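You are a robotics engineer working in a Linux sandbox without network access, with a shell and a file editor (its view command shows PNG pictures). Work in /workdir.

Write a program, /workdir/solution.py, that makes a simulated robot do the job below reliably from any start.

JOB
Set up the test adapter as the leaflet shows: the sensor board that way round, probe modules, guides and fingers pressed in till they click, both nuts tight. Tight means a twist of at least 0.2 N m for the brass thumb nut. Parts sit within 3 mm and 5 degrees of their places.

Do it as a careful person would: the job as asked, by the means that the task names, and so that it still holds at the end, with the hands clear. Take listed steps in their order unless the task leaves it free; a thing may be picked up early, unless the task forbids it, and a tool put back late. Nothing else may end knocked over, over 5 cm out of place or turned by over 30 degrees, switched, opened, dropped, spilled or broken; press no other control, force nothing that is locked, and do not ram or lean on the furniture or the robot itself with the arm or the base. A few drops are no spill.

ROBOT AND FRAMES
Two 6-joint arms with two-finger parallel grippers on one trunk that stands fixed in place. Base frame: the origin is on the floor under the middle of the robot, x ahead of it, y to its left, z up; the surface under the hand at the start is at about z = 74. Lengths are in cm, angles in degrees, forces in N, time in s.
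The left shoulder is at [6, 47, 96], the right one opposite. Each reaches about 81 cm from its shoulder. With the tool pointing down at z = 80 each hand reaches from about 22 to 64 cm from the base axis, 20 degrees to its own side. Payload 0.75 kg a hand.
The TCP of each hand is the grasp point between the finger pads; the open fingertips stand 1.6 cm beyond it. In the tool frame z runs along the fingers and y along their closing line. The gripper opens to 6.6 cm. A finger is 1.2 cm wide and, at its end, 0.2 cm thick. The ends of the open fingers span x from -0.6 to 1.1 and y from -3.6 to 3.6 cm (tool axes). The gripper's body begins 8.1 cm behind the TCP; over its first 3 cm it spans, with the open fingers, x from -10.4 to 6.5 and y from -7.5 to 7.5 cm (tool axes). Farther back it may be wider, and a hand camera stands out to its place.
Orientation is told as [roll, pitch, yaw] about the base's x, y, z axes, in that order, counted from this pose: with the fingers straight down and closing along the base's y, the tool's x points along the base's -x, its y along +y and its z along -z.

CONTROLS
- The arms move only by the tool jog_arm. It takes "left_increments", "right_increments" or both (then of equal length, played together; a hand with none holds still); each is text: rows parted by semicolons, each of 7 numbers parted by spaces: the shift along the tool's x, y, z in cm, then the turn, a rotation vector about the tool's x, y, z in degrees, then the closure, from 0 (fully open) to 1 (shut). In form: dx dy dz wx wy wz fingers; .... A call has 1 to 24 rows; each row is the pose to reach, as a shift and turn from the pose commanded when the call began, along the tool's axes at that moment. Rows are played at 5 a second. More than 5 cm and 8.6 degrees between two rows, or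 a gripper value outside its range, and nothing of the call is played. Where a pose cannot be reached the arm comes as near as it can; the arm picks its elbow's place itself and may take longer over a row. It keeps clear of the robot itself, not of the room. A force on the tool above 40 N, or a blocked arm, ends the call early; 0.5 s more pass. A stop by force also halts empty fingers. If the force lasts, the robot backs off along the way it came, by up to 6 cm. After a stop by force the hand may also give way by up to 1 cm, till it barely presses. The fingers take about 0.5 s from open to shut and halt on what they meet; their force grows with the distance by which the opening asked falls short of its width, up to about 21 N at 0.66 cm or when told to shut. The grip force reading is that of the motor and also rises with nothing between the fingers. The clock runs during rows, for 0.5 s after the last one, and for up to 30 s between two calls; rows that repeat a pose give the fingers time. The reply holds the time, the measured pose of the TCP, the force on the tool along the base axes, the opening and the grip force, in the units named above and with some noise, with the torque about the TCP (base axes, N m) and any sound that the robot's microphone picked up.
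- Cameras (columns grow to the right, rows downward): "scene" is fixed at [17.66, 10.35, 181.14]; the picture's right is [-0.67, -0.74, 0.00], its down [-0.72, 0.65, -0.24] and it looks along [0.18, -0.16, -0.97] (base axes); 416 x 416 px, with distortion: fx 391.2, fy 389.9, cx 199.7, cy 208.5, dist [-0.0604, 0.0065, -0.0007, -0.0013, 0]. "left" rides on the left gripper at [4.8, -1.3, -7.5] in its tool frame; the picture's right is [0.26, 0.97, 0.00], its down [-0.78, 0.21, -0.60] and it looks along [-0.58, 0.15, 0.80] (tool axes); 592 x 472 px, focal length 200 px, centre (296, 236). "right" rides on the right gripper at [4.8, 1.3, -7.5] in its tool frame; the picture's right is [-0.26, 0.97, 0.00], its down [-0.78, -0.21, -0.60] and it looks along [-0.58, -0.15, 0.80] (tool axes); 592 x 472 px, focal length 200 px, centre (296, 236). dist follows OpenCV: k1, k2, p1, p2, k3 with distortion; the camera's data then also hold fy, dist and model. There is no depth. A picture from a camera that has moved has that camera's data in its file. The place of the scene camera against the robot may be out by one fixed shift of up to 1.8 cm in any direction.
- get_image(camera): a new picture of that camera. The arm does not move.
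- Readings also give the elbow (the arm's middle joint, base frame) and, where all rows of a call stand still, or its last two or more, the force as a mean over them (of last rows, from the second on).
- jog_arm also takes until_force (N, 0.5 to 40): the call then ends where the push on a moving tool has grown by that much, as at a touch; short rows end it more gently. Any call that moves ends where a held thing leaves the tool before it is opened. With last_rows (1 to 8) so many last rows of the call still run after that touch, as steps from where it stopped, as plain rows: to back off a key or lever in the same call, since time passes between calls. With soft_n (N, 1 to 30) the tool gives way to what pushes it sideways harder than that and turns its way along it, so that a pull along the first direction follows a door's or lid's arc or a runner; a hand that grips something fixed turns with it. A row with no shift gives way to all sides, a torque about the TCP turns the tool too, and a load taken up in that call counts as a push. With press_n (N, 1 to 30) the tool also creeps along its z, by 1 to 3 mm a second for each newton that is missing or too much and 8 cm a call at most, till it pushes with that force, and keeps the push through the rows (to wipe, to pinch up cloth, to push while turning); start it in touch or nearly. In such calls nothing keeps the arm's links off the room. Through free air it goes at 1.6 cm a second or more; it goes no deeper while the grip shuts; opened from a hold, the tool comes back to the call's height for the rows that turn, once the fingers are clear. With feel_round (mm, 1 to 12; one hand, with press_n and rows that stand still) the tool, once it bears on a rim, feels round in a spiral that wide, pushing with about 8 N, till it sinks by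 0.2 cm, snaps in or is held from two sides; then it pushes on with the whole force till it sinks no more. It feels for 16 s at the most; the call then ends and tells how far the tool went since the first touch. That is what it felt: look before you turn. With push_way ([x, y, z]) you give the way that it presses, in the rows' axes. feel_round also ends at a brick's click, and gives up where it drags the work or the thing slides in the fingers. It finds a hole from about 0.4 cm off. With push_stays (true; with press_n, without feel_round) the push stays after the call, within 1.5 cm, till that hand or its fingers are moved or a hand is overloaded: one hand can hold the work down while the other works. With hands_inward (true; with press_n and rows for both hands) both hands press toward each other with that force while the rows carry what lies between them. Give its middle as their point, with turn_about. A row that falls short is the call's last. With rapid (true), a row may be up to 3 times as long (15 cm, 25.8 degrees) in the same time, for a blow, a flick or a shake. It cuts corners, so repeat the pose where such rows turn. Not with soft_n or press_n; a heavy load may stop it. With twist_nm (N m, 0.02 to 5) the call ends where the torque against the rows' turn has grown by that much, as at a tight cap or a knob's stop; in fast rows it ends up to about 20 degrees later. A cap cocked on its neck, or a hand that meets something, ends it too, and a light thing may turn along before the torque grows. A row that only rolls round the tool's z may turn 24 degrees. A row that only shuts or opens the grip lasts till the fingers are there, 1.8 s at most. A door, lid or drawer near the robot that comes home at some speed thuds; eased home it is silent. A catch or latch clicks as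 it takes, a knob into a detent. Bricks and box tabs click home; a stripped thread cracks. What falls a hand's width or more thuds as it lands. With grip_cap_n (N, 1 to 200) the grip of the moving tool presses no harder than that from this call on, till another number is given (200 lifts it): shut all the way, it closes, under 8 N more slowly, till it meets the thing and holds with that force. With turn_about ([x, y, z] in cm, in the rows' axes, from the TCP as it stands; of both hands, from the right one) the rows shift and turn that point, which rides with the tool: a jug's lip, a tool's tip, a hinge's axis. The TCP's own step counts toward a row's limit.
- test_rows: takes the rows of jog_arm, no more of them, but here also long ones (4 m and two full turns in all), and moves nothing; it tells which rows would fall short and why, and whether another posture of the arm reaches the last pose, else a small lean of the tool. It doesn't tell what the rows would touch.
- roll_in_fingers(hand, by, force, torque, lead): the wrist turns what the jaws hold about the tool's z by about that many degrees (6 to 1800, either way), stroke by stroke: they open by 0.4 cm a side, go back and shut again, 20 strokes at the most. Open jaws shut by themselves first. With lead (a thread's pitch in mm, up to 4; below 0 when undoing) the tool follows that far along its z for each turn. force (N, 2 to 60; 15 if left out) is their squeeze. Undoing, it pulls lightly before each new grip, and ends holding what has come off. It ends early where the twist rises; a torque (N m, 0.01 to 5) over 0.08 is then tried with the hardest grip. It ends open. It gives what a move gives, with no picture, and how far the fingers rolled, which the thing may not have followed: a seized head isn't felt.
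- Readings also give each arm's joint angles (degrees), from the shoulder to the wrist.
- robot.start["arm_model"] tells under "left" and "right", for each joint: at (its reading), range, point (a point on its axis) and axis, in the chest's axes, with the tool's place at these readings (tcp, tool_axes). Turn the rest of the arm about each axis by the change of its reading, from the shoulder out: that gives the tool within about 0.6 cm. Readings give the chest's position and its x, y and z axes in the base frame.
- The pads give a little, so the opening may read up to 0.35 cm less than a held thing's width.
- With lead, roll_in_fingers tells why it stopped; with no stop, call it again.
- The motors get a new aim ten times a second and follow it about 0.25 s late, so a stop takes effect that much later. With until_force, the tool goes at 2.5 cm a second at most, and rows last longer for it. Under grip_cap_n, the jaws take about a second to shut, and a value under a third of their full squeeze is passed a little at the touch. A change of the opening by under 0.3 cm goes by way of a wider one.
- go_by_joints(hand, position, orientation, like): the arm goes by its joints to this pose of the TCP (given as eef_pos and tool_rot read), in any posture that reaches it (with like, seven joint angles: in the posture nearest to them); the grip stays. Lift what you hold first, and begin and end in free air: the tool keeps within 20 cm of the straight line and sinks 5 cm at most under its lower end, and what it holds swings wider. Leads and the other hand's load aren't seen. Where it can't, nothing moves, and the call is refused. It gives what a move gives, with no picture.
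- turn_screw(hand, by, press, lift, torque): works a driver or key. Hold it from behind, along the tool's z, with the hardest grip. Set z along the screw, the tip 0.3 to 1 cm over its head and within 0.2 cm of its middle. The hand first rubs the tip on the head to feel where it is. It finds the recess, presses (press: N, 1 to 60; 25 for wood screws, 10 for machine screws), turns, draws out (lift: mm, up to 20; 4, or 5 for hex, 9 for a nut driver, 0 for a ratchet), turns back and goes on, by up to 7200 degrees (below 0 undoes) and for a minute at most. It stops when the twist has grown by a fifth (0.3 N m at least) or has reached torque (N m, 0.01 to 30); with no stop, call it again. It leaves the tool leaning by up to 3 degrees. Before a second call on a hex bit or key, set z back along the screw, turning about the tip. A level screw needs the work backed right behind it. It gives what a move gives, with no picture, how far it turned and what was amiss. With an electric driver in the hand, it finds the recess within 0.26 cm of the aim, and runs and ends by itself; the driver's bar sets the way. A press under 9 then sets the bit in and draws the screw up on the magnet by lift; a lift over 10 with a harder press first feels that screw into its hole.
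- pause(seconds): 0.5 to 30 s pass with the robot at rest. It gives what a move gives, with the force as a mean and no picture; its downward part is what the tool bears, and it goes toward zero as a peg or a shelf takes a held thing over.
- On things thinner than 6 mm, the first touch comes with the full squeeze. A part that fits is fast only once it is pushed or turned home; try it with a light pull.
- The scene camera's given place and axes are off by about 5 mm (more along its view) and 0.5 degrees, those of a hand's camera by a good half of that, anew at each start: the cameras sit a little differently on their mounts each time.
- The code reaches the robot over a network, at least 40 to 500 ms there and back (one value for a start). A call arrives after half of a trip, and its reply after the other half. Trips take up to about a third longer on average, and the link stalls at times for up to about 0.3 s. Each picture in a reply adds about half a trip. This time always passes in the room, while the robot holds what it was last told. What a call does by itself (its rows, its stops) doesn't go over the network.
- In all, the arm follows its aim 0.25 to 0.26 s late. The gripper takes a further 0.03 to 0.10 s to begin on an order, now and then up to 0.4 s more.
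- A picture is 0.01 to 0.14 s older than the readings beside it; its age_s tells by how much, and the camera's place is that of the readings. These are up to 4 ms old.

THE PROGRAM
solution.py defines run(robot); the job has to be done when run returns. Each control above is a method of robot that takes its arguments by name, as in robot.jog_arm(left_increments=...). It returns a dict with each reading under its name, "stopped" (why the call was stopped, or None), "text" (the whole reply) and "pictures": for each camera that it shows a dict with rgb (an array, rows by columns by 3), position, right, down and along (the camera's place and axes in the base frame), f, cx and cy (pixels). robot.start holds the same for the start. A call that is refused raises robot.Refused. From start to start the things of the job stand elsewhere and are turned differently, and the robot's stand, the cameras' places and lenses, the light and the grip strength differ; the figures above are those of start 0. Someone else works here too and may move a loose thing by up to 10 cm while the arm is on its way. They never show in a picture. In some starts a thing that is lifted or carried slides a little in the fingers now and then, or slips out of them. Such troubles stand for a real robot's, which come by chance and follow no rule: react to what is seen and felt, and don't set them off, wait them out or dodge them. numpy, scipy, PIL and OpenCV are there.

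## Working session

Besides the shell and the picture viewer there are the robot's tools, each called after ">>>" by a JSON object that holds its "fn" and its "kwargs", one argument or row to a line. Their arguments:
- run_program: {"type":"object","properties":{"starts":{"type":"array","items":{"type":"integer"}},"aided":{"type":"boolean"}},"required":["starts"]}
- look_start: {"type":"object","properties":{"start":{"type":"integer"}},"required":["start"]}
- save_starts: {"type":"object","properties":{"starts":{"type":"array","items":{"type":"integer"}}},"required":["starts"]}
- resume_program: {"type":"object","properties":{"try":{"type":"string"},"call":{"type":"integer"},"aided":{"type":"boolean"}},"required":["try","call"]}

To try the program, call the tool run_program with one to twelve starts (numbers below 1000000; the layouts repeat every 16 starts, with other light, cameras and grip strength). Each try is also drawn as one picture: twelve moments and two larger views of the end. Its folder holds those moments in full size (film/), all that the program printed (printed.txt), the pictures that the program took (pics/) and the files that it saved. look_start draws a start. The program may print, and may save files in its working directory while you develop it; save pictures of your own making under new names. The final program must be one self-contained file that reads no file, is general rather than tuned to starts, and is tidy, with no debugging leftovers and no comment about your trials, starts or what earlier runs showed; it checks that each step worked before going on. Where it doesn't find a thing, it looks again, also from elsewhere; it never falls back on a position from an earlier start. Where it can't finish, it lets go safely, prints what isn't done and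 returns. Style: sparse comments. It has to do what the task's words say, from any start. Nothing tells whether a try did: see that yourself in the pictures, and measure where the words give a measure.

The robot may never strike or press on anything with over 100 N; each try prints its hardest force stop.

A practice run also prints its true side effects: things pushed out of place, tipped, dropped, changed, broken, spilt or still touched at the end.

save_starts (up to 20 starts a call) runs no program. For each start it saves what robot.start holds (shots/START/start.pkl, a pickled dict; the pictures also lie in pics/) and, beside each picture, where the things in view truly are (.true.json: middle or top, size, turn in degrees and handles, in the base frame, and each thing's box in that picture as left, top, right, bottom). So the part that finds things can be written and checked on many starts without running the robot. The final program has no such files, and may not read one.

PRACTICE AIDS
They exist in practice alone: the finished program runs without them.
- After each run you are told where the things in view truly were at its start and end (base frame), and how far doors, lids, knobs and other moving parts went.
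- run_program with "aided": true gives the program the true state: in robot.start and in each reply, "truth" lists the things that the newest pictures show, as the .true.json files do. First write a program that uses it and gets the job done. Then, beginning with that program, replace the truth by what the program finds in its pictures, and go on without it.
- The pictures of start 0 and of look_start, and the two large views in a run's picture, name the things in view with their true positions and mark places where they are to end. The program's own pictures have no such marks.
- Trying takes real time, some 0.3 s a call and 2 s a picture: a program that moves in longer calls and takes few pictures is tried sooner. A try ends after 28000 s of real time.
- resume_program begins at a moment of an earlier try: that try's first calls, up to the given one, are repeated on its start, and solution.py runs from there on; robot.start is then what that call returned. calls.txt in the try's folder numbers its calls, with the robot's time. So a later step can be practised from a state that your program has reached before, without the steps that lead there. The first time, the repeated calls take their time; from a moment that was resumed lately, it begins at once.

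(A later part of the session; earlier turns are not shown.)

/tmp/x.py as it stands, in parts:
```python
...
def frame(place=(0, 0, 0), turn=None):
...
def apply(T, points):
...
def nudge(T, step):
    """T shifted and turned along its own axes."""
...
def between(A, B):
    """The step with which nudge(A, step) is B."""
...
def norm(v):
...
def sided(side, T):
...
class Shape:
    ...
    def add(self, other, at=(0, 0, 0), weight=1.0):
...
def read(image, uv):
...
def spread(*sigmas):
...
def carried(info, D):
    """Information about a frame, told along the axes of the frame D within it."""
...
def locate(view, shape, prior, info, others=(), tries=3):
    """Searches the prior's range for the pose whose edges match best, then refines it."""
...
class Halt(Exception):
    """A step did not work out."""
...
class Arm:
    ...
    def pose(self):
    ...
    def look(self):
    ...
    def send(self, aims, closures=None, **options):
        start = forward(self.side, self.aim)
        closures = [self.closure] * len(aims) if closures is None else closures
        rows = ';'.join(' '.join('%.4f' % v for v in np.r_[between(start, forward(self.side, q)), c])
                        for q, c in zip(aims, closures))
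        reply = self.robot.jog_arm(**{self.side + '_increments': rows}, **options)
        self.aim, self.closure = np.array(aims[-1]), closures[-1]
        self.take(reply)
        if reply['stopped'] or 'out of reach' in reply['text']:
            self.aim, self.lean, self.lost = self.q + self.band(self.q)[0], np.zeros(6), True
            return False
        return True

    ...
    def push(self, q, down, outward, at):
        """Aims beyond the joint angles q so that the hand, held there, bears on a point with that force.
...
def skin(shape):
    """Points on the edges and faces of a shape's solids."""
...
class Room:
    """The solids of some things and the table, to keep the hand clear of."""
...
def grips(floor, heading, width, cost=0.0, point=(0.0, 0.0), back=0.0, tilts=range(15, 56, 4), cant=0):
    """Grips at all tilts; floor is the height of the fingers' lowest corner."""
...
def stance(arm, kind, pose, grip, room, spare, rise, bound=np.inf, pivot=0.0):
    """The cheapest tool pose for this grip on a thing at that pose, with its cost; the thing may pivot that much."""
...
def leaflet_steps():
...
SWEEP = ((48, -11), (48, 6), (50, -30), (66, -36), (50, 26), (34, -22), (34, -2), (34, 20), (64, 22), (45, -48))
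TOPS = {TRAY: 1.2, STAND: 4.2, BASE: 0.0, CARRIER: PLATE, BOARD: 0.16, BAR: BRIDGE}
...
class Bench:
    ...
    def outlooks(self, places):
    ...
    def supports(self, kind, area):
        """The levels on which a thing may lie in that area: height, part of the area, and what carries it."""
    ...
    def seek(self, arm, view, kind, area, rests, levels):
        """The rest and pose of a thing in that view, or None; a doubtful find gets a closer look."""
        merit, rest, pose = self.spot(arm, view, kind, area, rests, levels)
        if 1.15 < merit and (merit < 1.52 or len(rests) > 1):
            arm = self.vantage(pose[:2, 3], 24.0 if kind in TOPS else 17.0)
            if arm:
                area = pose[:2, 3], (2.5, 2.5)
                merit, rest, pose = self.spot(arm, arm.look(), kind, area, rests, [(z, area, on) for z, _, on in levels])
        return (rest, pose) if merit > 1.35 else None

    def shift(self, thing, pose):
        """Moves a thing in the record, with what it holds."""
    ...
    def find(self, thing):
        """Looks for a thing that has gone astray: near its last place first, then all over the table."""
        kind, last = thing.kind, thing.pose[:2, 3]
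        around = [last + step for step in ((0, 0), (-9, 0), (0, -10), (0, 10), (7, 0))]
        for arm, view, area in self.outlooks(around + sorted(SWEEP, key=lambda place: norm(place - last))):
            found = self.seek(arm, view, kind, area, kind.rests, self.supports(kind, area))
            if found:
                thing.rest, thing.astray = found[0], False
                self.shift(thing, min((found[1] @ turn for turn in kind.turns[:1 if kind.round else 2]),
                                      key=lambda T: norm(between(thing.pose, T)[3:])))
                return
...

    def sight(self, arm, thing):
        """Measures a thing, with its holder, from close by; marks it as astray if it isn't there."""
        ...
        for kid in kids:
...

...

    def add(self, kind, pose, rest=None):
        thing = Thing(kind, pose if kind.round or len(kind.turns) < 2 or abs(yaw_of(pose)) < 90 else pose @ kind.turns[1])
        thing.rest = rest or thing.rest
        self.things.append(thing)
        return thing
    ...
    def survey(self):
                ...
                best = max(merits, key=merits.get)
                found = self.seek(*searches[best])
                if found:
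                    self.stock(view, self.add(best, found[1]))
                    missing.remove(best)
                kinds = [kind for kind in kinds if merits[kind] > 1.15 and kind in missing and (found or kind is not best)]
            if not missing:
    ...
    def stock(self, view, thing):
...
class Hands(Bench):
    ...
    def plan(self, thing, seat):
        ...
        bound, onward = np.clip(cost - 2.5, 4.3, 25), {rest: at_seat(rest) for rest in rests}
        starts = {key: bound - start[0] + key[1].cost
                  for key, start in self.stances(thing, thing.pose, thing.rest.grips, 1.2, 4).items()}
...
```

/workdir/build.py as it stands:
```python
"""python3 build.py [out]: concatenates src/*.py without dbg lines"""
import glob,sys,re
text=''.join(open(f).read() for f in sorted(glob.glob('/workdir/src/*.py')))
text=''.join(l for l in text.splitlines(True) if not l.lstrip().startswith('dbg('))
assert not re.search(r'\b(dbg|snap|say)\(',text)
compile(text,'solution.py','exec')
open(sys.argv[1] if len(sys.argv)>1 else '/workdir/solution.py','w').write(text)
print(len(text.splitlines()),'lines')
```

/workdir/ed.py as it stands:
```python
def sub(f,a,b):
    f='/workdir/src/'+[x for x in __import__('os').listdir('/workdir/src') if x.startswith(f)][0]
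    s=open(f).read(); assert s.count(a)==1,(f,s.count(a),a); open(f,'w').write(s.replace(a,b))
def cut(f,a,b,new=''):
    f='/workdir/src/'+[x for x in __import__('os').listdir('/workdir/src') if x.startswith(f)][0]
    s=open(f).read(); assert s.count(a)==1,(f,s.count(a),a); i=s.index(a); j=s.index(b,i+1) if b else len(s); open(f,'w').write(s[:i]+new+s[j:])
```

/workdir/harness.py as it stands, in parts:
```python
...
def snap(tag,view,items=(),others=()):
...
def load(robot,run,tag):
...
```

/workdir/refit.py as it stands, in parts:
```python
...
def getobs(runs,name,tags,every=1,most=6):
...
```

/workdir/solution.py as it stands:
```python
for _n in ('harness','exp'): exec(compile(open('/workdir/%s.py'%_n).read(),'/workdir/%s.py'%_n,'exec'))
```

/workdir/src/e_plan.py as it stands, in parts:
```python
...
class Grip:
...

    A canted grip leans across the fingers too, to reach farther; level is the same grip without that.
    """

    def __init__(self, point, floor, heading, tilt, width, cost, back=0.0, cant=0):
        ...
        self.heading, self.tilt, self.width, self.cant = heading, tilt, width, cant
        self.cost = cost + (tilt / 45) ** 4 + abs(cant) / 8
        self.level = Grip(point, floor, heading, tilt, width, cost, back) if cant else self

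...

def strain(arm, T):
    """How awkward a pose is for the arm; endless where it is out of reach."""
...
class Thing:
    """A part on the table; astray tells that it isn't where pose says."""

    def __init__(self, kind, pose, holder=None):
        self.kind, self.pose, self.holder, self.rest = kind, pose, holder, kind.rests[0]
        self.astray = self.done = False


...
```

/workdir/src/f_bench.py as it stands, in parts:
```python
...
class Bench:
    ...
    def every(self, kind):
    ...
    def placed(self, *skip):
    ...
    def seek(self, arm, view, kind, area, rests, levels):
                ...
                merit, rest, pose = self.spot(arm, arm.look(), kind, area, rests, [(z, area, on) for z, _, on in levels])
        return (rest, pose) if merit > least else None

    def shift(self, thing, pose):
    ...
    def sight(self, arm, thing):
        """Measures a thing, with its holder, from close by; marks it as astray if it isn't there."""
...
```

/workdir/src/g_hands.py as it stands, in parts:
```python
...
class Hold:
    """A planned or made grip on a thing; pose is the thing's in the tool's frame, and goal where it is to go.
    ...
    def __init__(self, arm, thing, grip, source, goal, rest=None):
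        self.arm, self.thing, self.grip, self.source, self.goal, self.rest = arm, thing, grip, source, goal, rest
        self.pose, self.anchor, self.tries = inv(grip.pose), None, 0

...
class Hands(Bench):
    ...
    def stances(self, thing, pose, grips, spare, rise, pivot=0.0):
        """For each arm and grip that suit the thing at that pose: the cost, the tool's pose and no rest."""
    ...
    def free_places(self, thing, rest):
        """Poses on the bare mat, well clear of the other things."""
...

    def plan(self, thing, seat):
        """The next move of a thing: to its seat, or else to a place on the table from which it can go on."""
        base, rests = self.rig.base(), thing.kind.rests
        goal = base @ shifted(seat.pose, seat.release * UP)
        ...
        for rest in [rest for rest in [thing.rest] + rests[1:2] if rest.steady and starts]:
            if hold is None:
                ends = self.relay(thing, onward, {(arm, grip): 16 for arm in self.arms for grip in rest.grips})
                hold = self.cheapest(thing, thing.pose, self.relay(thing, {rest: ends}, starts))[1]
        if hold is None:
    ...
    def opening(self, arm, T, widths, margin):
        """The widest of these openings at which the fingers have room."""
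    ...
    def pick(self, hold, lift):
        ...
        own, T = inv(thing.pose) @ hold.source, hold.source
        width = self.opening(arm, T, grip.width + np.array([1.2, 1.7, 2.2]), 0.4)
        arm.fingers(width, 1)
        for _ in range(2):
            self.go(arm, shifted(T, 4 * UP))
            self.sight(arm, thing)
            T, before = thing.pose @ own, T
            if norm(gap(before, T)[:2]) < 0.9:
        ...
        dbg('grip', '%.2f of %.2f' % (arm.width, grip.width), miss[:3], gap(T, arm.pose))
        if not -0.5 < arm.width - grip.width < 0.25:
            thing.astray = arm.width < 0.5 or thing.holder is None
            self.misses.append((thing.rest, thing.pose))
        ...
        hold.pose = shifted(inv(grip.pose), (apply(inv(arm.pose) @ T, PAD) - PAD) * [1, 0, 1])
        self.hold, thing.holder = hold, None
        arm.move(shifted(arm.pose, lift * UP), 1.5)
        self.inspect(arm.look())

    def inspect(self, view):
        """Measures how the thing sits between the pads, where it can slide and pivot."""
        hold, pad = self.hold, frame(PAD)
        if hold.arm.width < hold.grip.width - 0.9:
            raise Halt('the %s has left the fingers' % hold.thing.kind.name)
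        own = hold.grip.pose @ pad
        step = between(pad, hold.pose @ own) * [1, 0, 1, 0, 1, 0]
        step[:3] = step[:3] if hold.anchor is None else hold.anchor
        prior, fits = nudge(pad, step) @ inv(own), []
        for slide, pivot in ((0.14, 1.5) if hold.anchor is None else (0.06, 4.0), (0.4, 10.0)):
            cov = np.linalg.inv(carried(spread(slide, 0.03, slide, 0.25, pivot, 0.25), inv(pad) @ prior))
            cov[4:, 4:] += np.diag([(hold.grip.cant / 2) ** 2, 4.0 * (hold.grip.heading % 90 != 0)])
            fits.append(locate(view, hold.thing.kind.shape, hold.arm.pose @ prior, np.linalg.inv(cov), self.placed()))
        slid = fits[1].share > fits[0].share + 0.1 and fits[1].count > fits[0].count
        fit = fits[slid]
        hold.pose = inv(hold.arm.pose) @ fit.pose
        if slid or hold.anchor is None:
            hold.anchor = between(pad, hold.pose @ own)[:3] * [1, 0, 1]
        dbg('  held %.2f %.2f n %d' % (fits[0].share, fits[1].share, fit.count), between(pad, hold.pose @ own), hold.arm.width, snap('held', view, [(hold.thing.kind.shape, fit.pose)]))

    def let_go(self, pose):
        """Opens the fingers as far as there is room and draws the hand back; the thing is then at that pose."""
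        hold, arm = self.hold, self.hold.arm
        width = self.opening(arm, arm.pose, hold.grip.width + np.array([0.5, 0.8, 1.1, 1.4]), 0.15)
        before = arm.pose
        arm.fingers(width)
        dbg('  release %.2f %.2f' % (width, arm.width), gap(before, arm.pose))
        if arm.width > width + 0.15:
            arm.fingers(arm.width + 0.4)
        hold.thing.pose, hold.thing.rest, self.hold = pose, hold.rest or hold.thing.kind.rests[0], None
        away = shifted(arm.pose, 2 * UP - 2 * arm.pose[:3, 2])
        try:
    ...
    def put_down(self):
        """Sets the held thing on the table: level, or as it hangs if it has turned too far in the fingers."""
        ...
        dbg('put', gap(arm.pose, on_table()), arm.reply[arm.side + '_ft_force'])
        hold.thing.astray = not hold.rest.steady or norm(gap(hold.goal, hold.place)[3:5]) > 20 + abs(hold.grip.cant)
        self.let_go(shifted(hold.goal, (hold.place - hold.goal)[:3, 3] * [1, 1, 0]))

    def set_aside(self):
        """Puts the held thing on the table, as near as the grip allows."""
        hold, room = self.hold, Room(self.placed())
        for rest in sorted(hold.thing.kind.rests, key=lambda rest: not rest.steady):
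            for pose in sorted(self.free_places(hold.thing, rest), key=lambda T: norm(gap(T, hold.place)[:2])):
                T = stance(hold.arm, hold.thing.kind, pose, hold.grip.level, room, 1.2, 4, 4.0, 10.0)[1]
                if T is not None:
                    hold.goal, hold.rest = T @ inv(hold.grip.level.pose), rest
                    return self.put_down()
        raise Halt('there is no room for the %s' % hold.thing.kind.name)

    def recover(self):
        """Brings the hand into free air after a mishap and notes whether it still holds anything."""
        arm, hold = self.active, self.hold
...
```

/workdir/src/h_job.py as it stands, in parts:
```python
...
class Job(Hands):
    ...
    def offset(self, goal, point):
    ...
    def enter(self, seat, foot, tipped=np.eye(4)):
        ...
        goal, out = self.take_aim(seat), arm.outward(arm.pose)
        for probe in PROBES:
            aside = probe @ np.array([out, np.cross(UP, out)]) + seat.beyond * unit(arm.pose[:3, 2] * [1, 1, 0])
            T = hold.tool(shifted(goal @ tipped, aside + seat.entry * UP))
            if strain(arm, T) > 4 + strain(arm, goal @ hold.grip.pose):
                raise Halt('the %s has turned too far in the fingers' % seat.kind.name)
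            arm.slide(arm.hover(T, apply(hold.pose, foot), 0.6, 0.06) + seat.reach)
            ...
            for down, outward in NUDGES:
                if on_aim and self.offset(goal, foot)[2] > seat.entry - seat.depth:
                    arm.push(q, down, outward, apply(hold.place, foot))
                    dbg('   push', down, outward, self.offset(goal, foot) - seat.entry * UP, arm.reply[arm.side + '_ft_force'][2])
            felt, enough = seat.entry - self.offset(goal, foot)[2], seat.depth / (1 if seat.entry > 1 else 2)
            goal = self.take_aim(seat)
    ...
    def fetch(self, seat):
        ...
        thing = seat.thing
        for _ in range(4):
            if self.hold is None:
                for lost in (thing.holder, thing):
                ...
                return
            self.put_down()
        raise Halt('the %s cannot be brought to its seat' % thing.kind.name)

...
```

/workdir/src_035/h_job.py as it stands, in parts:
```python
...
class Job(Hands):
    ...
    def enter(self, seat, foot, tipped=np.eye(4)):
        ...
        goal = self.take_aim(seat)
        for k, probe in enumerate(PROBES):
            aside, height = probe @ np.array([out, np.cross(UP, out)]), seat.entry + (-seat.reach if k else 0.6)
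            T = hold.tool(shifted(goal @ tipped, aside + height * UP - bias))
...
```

View /workdir/v/b.png

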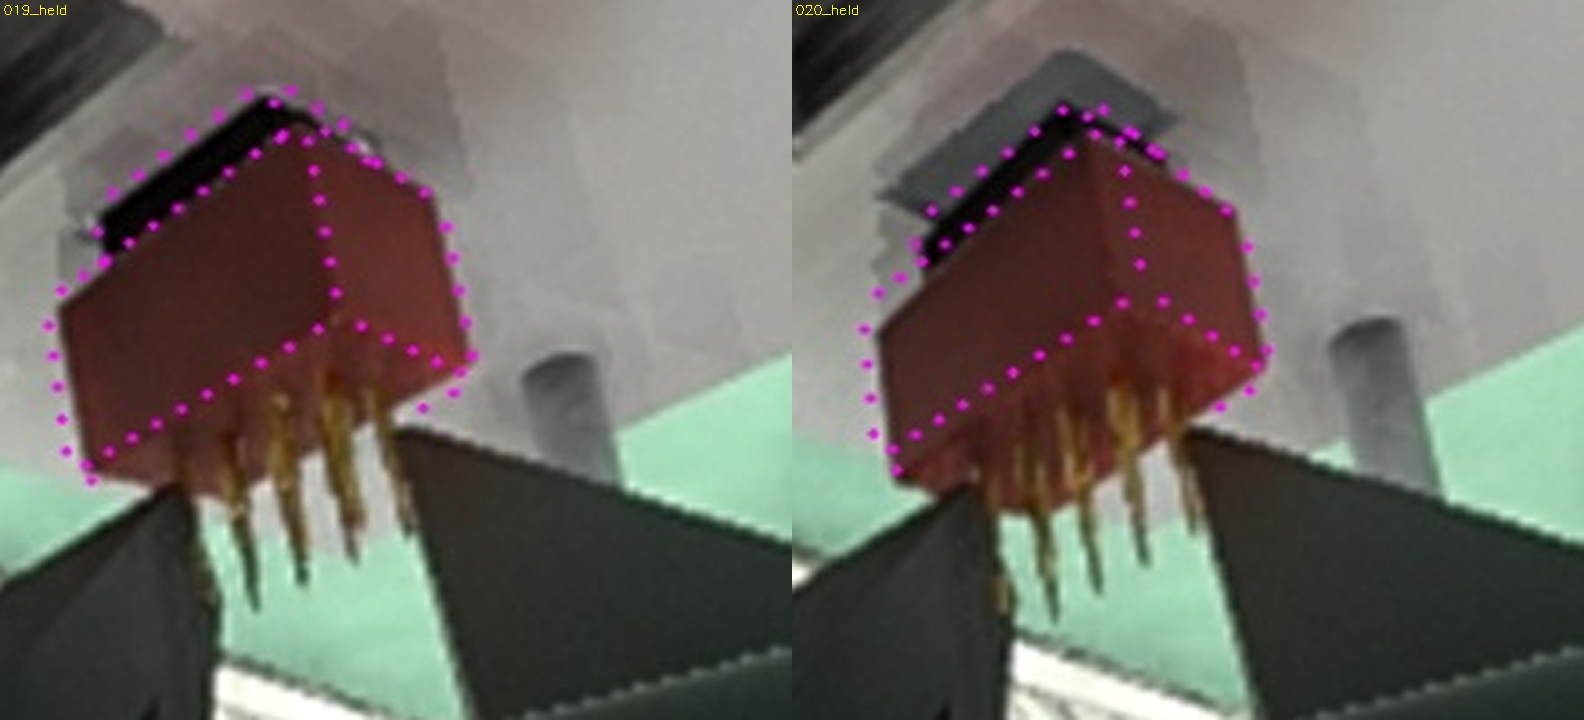

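```bash
cd /workdir && cat t35.py | head -30; python3 - <<'E'
import pickle
f=open('/workdir/runs/040_start10/obs.log','rb')
while True:
    try: o=pickle.load(f); print(o[:3])
    except EOFError: break
E
```

```text
exec(open('refit.py').read())
import sys
def mods(run):
    out=[]
    for name in ('red probe module','blue probe module','yellow probe module'):
        out+=getobs([run],name,('held','examine'),most=99)
    return sorted(out,key=lambda o:o[0].tag[1])
for run in sys.argv[1:]:
    job,seats=load(None,run,'survey'); B0=job.rig.base()
    print(run)
    for v,T,tag in mods(run):
        loc=apply(inv(B0),T[:3,3])
        if abs(loc[0])>1.5 or abs(loc[1])>5.5 or loc[2]>3.2: continue
        fb=locate(v,BASE.shape,B0,spread(.1,.1,.1,.2,.2,.2),[(RED.shape,T)])
        B=fb.pose; k=round(2.5-loc[1]/1.9); S=B@frame((0,(2.5-k)*1.9,0))
        f=refine(v,RED.shape,T,T,spread(.3,.3,.3,8,8,8),[(BASE.shape,B)],(3,3,2,2))
        def foot(X):
            X=min((X,X@frame(turn=rz(180))),key=lambda Y:norm(between(S,Y)[3:]))
            return np.r_[apply(inv(S)@X,(0,0,-.67)),between(S,X)[3:]]
        sd=np.sqrt(np.diag(np.linalg.inv(carried(f.info,frame((0,0,-.67))))))
        print(v.tag[1],tag[:4],k,'used',foot(T),'free',foot(f.pose),'%.2f %d'%(f.share,f.count),'sd',sd[:3])
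(37, 'sight', 'tray')
(39, 'sight', 'tray')
(45, 'held', 'red probe module')
(48, 'held', 'red probe module')
(61, 'held', 'red probe module')
(70, 'held', 'red probe module')
```

```bash
cd /workdir && cat refit.py | head -30; cat > t39.py <<'E'
exec(open('refit.py').read())
obs=getobs(['040_start10'],'red probe module',('held',),most=99)
raw=[]
f=open('/workdir/runs/040_start10/obs.log','rb')
while True:
    try: raw.append(pickle.load(f))
    except EOFError: break
raw=[o for o in raw if o[1]=='held']
tool=raw[3][6]; held=inv(raw[2][6])@raw[2][4]; v=obs[3][0]; pad=frame(PAD)
for slide,pivot in ((.06,4),(.4,10),(.1,15),(.06,20),(.2,15)):
    cov=np.linalg.inv(carried(spread(slide,.03,slide,.25,pivot,.25),inv(pad)@held)); cov[4:,4:]+=np.diag([0,4.])
    f=locate(v,RED.shape,tool@held,np.linalg.inv(cov))
    print(slide,pivot,'%.2f %d'%(f.share,f.count),between(pad,inv(tool)@f.pose@inv(held)@pad))
f=locate(v,RED.shape,tool@held,carried(spread(.2,.1,.2,6,15,6),inv(pad)@held))
print('free %.2f %d'%(f.share,f.count),between(pad,inv(tool)@f.pose@inv(held)@pad))
E
python3 t39.py
```

```text
exec(open('dev.py').read())
def getobs(runs,name,tags,every=1,most=6):
    out=[]
    for run in runs:
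        L=replay.readlog(run)
        if os.path.exists('runs/%s/obs.pkl'%run): O=pickle.load(open('runs/%s/obs.pkl'%run,'rb'))
        else:
            O=[];f=open('runs/%s/obs.log'%run,'rb')
            try:
                while 1: O.append(pickle.load(f))
            except EOFError: pass
        pics=[k for k in range(len(L)) if 'refused' not in L[k][2]]
        cnt=0
        for n,tag,kind,pose,T,free,tool in O:
            if kind==name:
                cnt=cnt+1 if tag=='held' else 0
                if tag in tags and cnt<=most:
                    e=L[pics[n]]; v=View(e[2]['pictures'][e[1]['camera']]); v.pose=pose; v.free=np.unpackbits(free).reshape(v.free.shape); v.tag=(run,n,tag,cnt); v.tool=tool
                    out.append([v,T,tag])
    return out[::every]
def fitp(make,P,free,obs,iters=7,reach=2.5):
    P=dict(P); obs=[[o[0],o[1],o[2],o[1]] for o in obs]
    for it in range(iters):
        sh=make(P); shs=[make({**P,k:P[k]+1e-5}) for k in free]
        n=len(free); H=np.eye(n)*1; g=np.zeros(n); keepd=[]
        for o in obs:
            view,T=o[0],o[1]
            eye=apply(inv(T),view.pose[:3,3]); C=inv(view.pose)@T
            p,t,w=sh.samples(eye,3/view.focal[0]); loc=apply(C,p)
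            keep=(loc[:,2]>1.5)&view.sees(view.pixels(loc))&~sh.hides(eye,p,-0.025)
0.06 4 0.55 29 [ 0.06 -0.    0.   -1.01  3.2  -1.14]
0.4 10 0.66 31 [-0.07  0.02  0.12 -2.42 -7.01 -2.68]
0.1 15 0.60 28 [-0.03  0.01 -0.04 -1.77 -8.   -1.97]
0.06 20 0.60 28 [-0.03  0.01 -0.03 -1.73 -8.23 -1.93]
0.2 15 0.60 28 [-0.02  0.01 -0.08 -1.78 -8.08 -1.93]
free 0.82 39 [-0.08  0.06  0.12 -3.75 -6.55 -4.84]
```

```bash
cd /workdir && cat > e7.py <<'E'
from ed import *
cut('g_','    def inspect(self, view):','    def let_go(self, pose):','''    def inspect(self, view):
        """Measures how the thing sits between the pads, where it can slide and pivot."""
        hold, pad = self.hold, frame(PAD)
        if hold.arm.width < hold.grip.width - 0.9:
            raise Halt('the %s has left the fingers' % hold.thing.kind.name)
        if hold.grip.rough:
            return
        own = hold.grip.pose @ pad
        step = between(pad, hold.pose @ own) * [1, 0, 1, 0, 1, 0]
        step[:3] = step[:3] if hold.anchor is None else hold.anchor
        prior = nudge(pad, step) @ inv(own)

        def measure(slide, pivot, twist=0.25):
            cov = np.linalg.inv(carried(spread(slide, 0.03, slide, twist, pivot, twist), inv(pad) @ prior))
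            cov[4:, 4:] += np.diag([(hold.grip.cant / 2) ** 2, 4.0 * hold.grip.cornered])
            return locate(view, hold.thing.kind.shape, hold.arm.pose @ prior, np.linalg.inv(cov), self.placed())

        fit = first = measure(*((0.14, 1.5) if hold.anchor is None else (0.06, 4.0)))
        for play in ((0.4, 10.0), (0.25, 15.0, 6.0), (0.5, 30.0)):
            other = measure(*play)
            fit = other if other.share > fit.share + 0.1 and other.count > fit.count else fit
            if fit.share > 0.62:
                break
        hold.pose = inv(hold.arm.pose) @ fit.pose
        step = between(pad, hold.pose @ own)
        hold.turned = norm(step[3:])
        if fit is not first or hold.anchor is None:
            hold.anchor = step[:3] * [1, 0, 1]
        dbg('  held %.2f %.2f n %d' % (first.share, fit.share, fit.count), step, hold.arm.width, snap('held', view, [(hold.thing.kind.shape, fit.pose)]))

''')
sub('g_','self.pose, self.anchor, self.tries = inv(grip.pose), None, 0','self.pose, self.anchor, self.turned, self.tries = inv(grip.pose), None, 0.0, 0')
sub('e_','''        self.cost = cost + (tilt / 45) ** 4 + abs(cant) / 8
''','''        self.cost, self.cornered, self.rough = cost + (tilt / 45) ** 4 + abs(cant) / 8, heading % 90 != 0, False
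''')
sub('e_','''level is the same grip without that.
''','''level is the same grip without that.
    In a rough grip the thing may turn any way.
''')
sub('e_','''def strain(arm, T):''','''def rough_grips(shape, rest):
    points, found = apply(rest.pose, skin(shape)), []
    for heading in range(0, 360, 12):
        width = 2 * np.abs(points @ rz(heading)[:, 1]).max()
        found += grips(0.15, heading, width, tilts=range(7, 64, 8)) if width < OPEN - 1 else []
    for grip in found:
        grip.pose, grip.rough = inv(rest.pose) @ grip.pose, True
    return found


def strain(arm, T):''')
sub('e_','''astray tells that it isn't where pose says."""''','''astray tells that it isn't where pose says, and fumbles how often it got away from a grip."""''')
sub('e_','''        self.astray = self.done = False
''','''        self.astray, self.done, self.fumbles = False, False, 0
''')
sub('h_','''            if strain(arm, T) > 4 + strain(arm, goal @ hold.grip.pose):
''','''            if strain(arm, T) > 4 + strain(arm, goal @ hold.grip.pose) or hold.turned > (8 if hold.grip.cornered else 30):
''')
sub('h_','''        for probe in PROBES:
''','''        for k, probe in enumerate(PROBES):
''')
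sub('h_','''                if on_aim and self.offset(goal, foot)[2] > seat.entry - seat.depth:
                    arm.push(q, down, outward, apply(hold.place, foot))
''','''                if on_aim and self.offset(goal, foot)[2] > seat.entry - seat.depth:
                    arm.push(q, down, outward, apply(hold.place, foot))
                    on_aim = self.offset(goal, foot)[2] < seat.entry + 0.07 + 0.03 * k
''')
# rough moves
sub('g_','''    def plan(self, thing, seat):
        """The next move of a thing: to its seat, or else to a place on the table from which it can go on."""
''','''    def salvage(self, thing):
        """A move by any grip, for a thing that lies awkwardly; it has no goal yet."""
        found = self.stances(thing, thing.pose, rough_grips(thing.kind.shape, thing.rest), 0.6, 4)
        if not found:
            raise Halt('no grip gets at the %s' % thing.kind.name)
        (arm, grip), (_, T, _) = min(found.items(), key=lambda item: item[1][0] + 0.3 * item[0][1].width)
        dbg('salvage', arm.side, grip.heading, grip.tilt, grip.width)
        return Hold(arm, thing, grip, T, None, thing.rest)

    def plan(self, thing, seat):
        """The next move of a thing: to its seat, or else to a place on the table from which it can go on."""
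        if thing.fumbles > 1 and thing.holder is None and thing.kind not in TOPS:
            return self.salvage(thing)
''')
sub('g_','''        if hold is None:
            raise Halt('no grip leads the %s to its seat' % thing.kind.name)
''','''        if hold is None:
            return self.salvage(thing)
''')
sub('g_','''        width = self.opening(arm, T, grip.width + np.array([1.2, 1.7, 2.2]), 0.4)
''','''        width = self.opening(arm, T, grip.width + np.array([1.2, 1.7, 2.2]) - 0.6 * grip.rough, 0.4)
        thing.fumbles += 1
''')
sub('g_','''            self.sight(arm, thing)
''','''            if not grip.rough:
                self.sight(arm, thing)
''')
sub('g_','''        if not -0.5 < arm.width - grip.width < 0.25:
''','''        if grip.rough and arm.width > 0.3:
            grip.width = arm.width + 0.2
        if not -0.5 < arm.width - grip.width < 0.25:
''')
sub('g_','''        self.hold, thing.holder = hold, None
''','''        self.hold, thing.holder, thing.fumbles = hold, None, 0
''')
sub('g_','''        hold.thing.astray = not hold.rest.steady or norm(gap(hold.goal, hold.place)[3:5]) > 20 + abs(hold.grip.cant)
''','''        askew = norm(gap(hold.goal, hold.place)[3:5]) > 20 + abs(hold.grip.cant)
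        hold.thing.astray = askew or hold.grip.rough or not hold.rest.steady
''')
cut('g_','    def set_aside(self):','    def recover(self):','''    def set_aside(self):
        """Puts the held thing on the table, where the hand can get at it again with ease."""
        hold, room = self.hold, Room(self.placed())
        handy, kind = sided(hold.arm.side, frame((38, -14, TABLE))), hold.thing.kind
        for rest in [hold.rest] if hold.grip.rough else sorted(kind.rests, key=lambda rest: not rest.steady):
            for pose in sorted(self.free_places(hold.thing, rest), key=lambda T: norm(gap(T, handy)[:2])):
                T = stance(hold.arm, kind, pose, hold.grip.level, room, 1.2, 4, 2.5, 10.0)[1]
                if T is not None:
                    hold.goal, hold.rest = T @ inv(hold.grip.level.pose), rest
                    return self.put_down()
        raise Halt('there is no room for the %s' % kind.name)

''')
sub('h_','''            self.put_down()
        raise''','''            self.set_aside() if self.hold.goal is None else self.put_down()
        raise''')
sub('h_','''        for _ in range(4):
            if self.hold is None:''','''        for _ in range(6):
            if self.hold is None:''')
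E
python3 e7.py; cat > t38.py <<'E'
exec(open('t34.py').read().split("if __name__")[0])
job,seats=load(None,'040_start10','survey')
for t in job.things: t.fumbles=0
seats=sum(leaflet_steps(),[])
seat=seats[0]; thing=max(job.every(RED),key=lambda t:t.pose[1,3]); thing.holder=None
import time
for k in (1,2):
  rest=RED.rests[k]; thing.rest=rest; rg=rough_grips(RED.shape,rest)
  for p in ((60.1,-0.45,76.2),(56,1,76.2),(61,-7,76.2),(65,-2,74),(51.5,-2,74)):
    row=[];t=time.time()
    for yw in range(0,180,20):
        thing.pose=frame(p,rz(yw))@rest.pose
        st=job.stances(thing,thing.pose,rg,0.6,4)
        row.append('%4.1f'%min([v[0] for v in st.values()]+[99]))
    print(k,p,' '.join(row),'%.1f'%(time.time()-t))
E
python3 t38.py
```

```text
1 (60.1, -0.45, 76.2)  1.6  1.6  1.6  1.6  1.6  1.6  1.6  1.6  1.6 0.5
1 (56, 1, 76.2)  1.2  1.2  1.2  1.2  1.2  1.2  1.2  1.2  1.2 0.7
1 (61, -7, 76.2)  2.0  1.8  2.2  2.0  1.8  2.2  1.9  1.8  2.2 0.5
1 (65, -2, 74) 99.0 99.0 99.0 99.0 99.0 99.0 99.0 99.0 99.0 0.1
1 (51.5, -2, 74)  0.8  0.8  0.9  0.8  0.8  0.7  0.8  0.8  0.8 1.1
2 (60.1, -0.45, 76.2)  1.6  1.6  1.6  1.6  1.6  1.6  1.6  1.6  1.6 0.5
2 (56, 1, 76.2)  1.1  1.2  1.2  1.2  1.2  1.2  1.2  1.2  1.0 0.8
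2 (61, -7, 76.2)  1.9  1.8  2.2  1.9  1.8  2.2  2.0  1.8  2.2 0.5
2 (65, -2, 74) 99.0 99.0 99.0 99.0 99.0 99.0 99.0 99.0 99.0 0.1
2 (51.5, -2, 74)  0.7  0.9  0.7  0.8  0.8  0.7  0.8  0.8  0.7 1.2
```

```bash
cd /workdir && cat > e7.py <<'E'
from ed import *
sub('g_','''        starts = {key: bound''','''        if not any(onward.values()):
            raise Halt('no hand gets to the seat of the %s' % thing.kind.name)
        starts = {key: bound''')
sub('f_','''        """The rest and pose of a thing in that view, or None; a doubtful find gets a closer look."""''',
'''        """Looks for a thing in that view, and closer if in doubt; returns a margin (over 0 if sure), its rest and pose."""''')
sub('f_','''        return (rest, pose) if merit > least else None
''','''        return merit - least, rest, pose
''')
cut('f_','''        for arm, view, area in self.outlooks(around + sorted''','    def sight(','''        best = -0.2, None, None
        for places in (around, sorted(SWEEP, key=lambda place: norm(place - last))):
            for arm, view, area in self.outlooks(places):
                best = max(best, self.seek(arm, view, kind, area, kind.rests, self.supports(kind, area)), key=lambda f: f[0])
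                if best[0] > 0:
                    break
            margin, rest, pose = best
            if rest and (margin > 0 or kind not in TOPS):
                thing.rest, thing.astray, thing.fumbles = rest, False, thing.fumbles + 2 * (margin <= 0)
                return self.shift(thing, min((pose @ turn for turn in kind.turns[:1 if kind.round else 2]),
                                             key=lambda T: norm(between(thing.pose, T)[3:])))
        raise Halt('the %s is nowhere to be seen' % kind.name)

''')
sub('f_','''                found = self.seek(*searches[best])
                if found:
                    self.stock(view, self.add(best, found[1]))
''','''                margin, _, pose = self.seek(*searches[best])
                if margin > 0:
                    self.stock(view, self.add(best, pose))
''')
sub('f_','(found or kind is not best)','(margin > 0 or kind is not best)')
sub('f_','''    def add(self, kind, pose, rest=None):''','''    def add(self, kind, pose):''')
sub('f_','''        thing.rest = rest or thing.rest
''','')
E
python3 e7.py; python3 build.py /tmp/x.py; python3 -m pyflakes /tmp/x.py 2>&1 | head; cat > sm.sh <<'E'
#!/bin/bash
# sm.sh RUN : one line per seat, with halts
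for d in runs/$1*; do echo "#### $d"; python3 - $d/out.txt <<'P'
import sys,re
cur=None;out=[]
for l in open(sys.argv[1]):
    l=re.sub(r'\s+',' ',l)
    if l.startswith('====='):
        m=re.match(r'===== (.*) \[.*attempt (\d+) call (\d+)',l); n=''.join(w[:3] for w in m.group(1).split()[:2])
        out.append('| %s@%s%s'%(n,m.group(3),'' if m.group(2)=='0' else '(retry)'))
    elif l.startswith('land'): out.append('.')
    elif l.startswith('level'): out.append('l')
    elif l.startswith('press'): out.append('P')
    elif 'staged' in l: out.append('S')
    elif l.startswith('salvage'): out.append('SALV')
    elif l.startswith('HALT'): out.append('<'+l[5:].strip()+'>')
    elif '<<' in l:
        for w in ('pop','thud','40 N','out of reach','crack','blocked'):
            if w in l: out.append('!'+w)
    elif l.startswith(('STOPPED','END','REFUSED')): out.append(l)
print(' '.join(out).replace(' .','.'))
P
done
E
chmod +x sm.sh; ./sm.sh 040
```

```text
2044 lines
python3.13: No module named pyflakes
#### runs/040_start10
| redpro@32... <the red probe module has left the fingers> | redpro@83(retry) <no grip leads the red probe module to its seat> | redpro@91(retry) <no grip leads the red probe module to its seat> | redpro@93(retry) <no grip leads the red probe module to its seat> STOPPED the red probe module could not be fitted  END calls 99 
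#### runs/040_start11
| redpro@53.. | blupro@93. | yelpro@125. | yelpro@159. | redpro@193. | blupro@217. | shosle@249.. | shosle@288 <no grip leads the short sleeve to its seat> | shosle@288(retry) <no grip leads the short sleeve to its seat> | shosle@290(retry) <no grip leads the short sleeve to its seat> | shosle@292(retry) <no grip leads the short sleeve to its seat> STOPPED the short sleeve could not be fitted  END calls 297 
#### runs/040_start12
| redpro@33. | blupro@72. | yelpro@104. | yelpro@135. | redpro@162. | blupro@189. | shosle@222.. | shosle@250. | car@278. l | gui@314. | gui@351 S. | senboa@392. | talsle@413. | talsle@440. | bar@467. l | nut@496. | nut@621. | whifin@777. | orafin@808. | whifin@838. END calls 869 
#### runs/040_start13
| redpro@39 <no grip leads the red probe module to its seat> | redpro@39(retry) <no grip leads the red probe module to its seat> | redpro@41(retry) <no grip leads the red probe module to its seat> | redpro@43(retry) <no grip leads the red probe module to its seat> STOPPED the red probe module could not be fitted  END calls 48 
```

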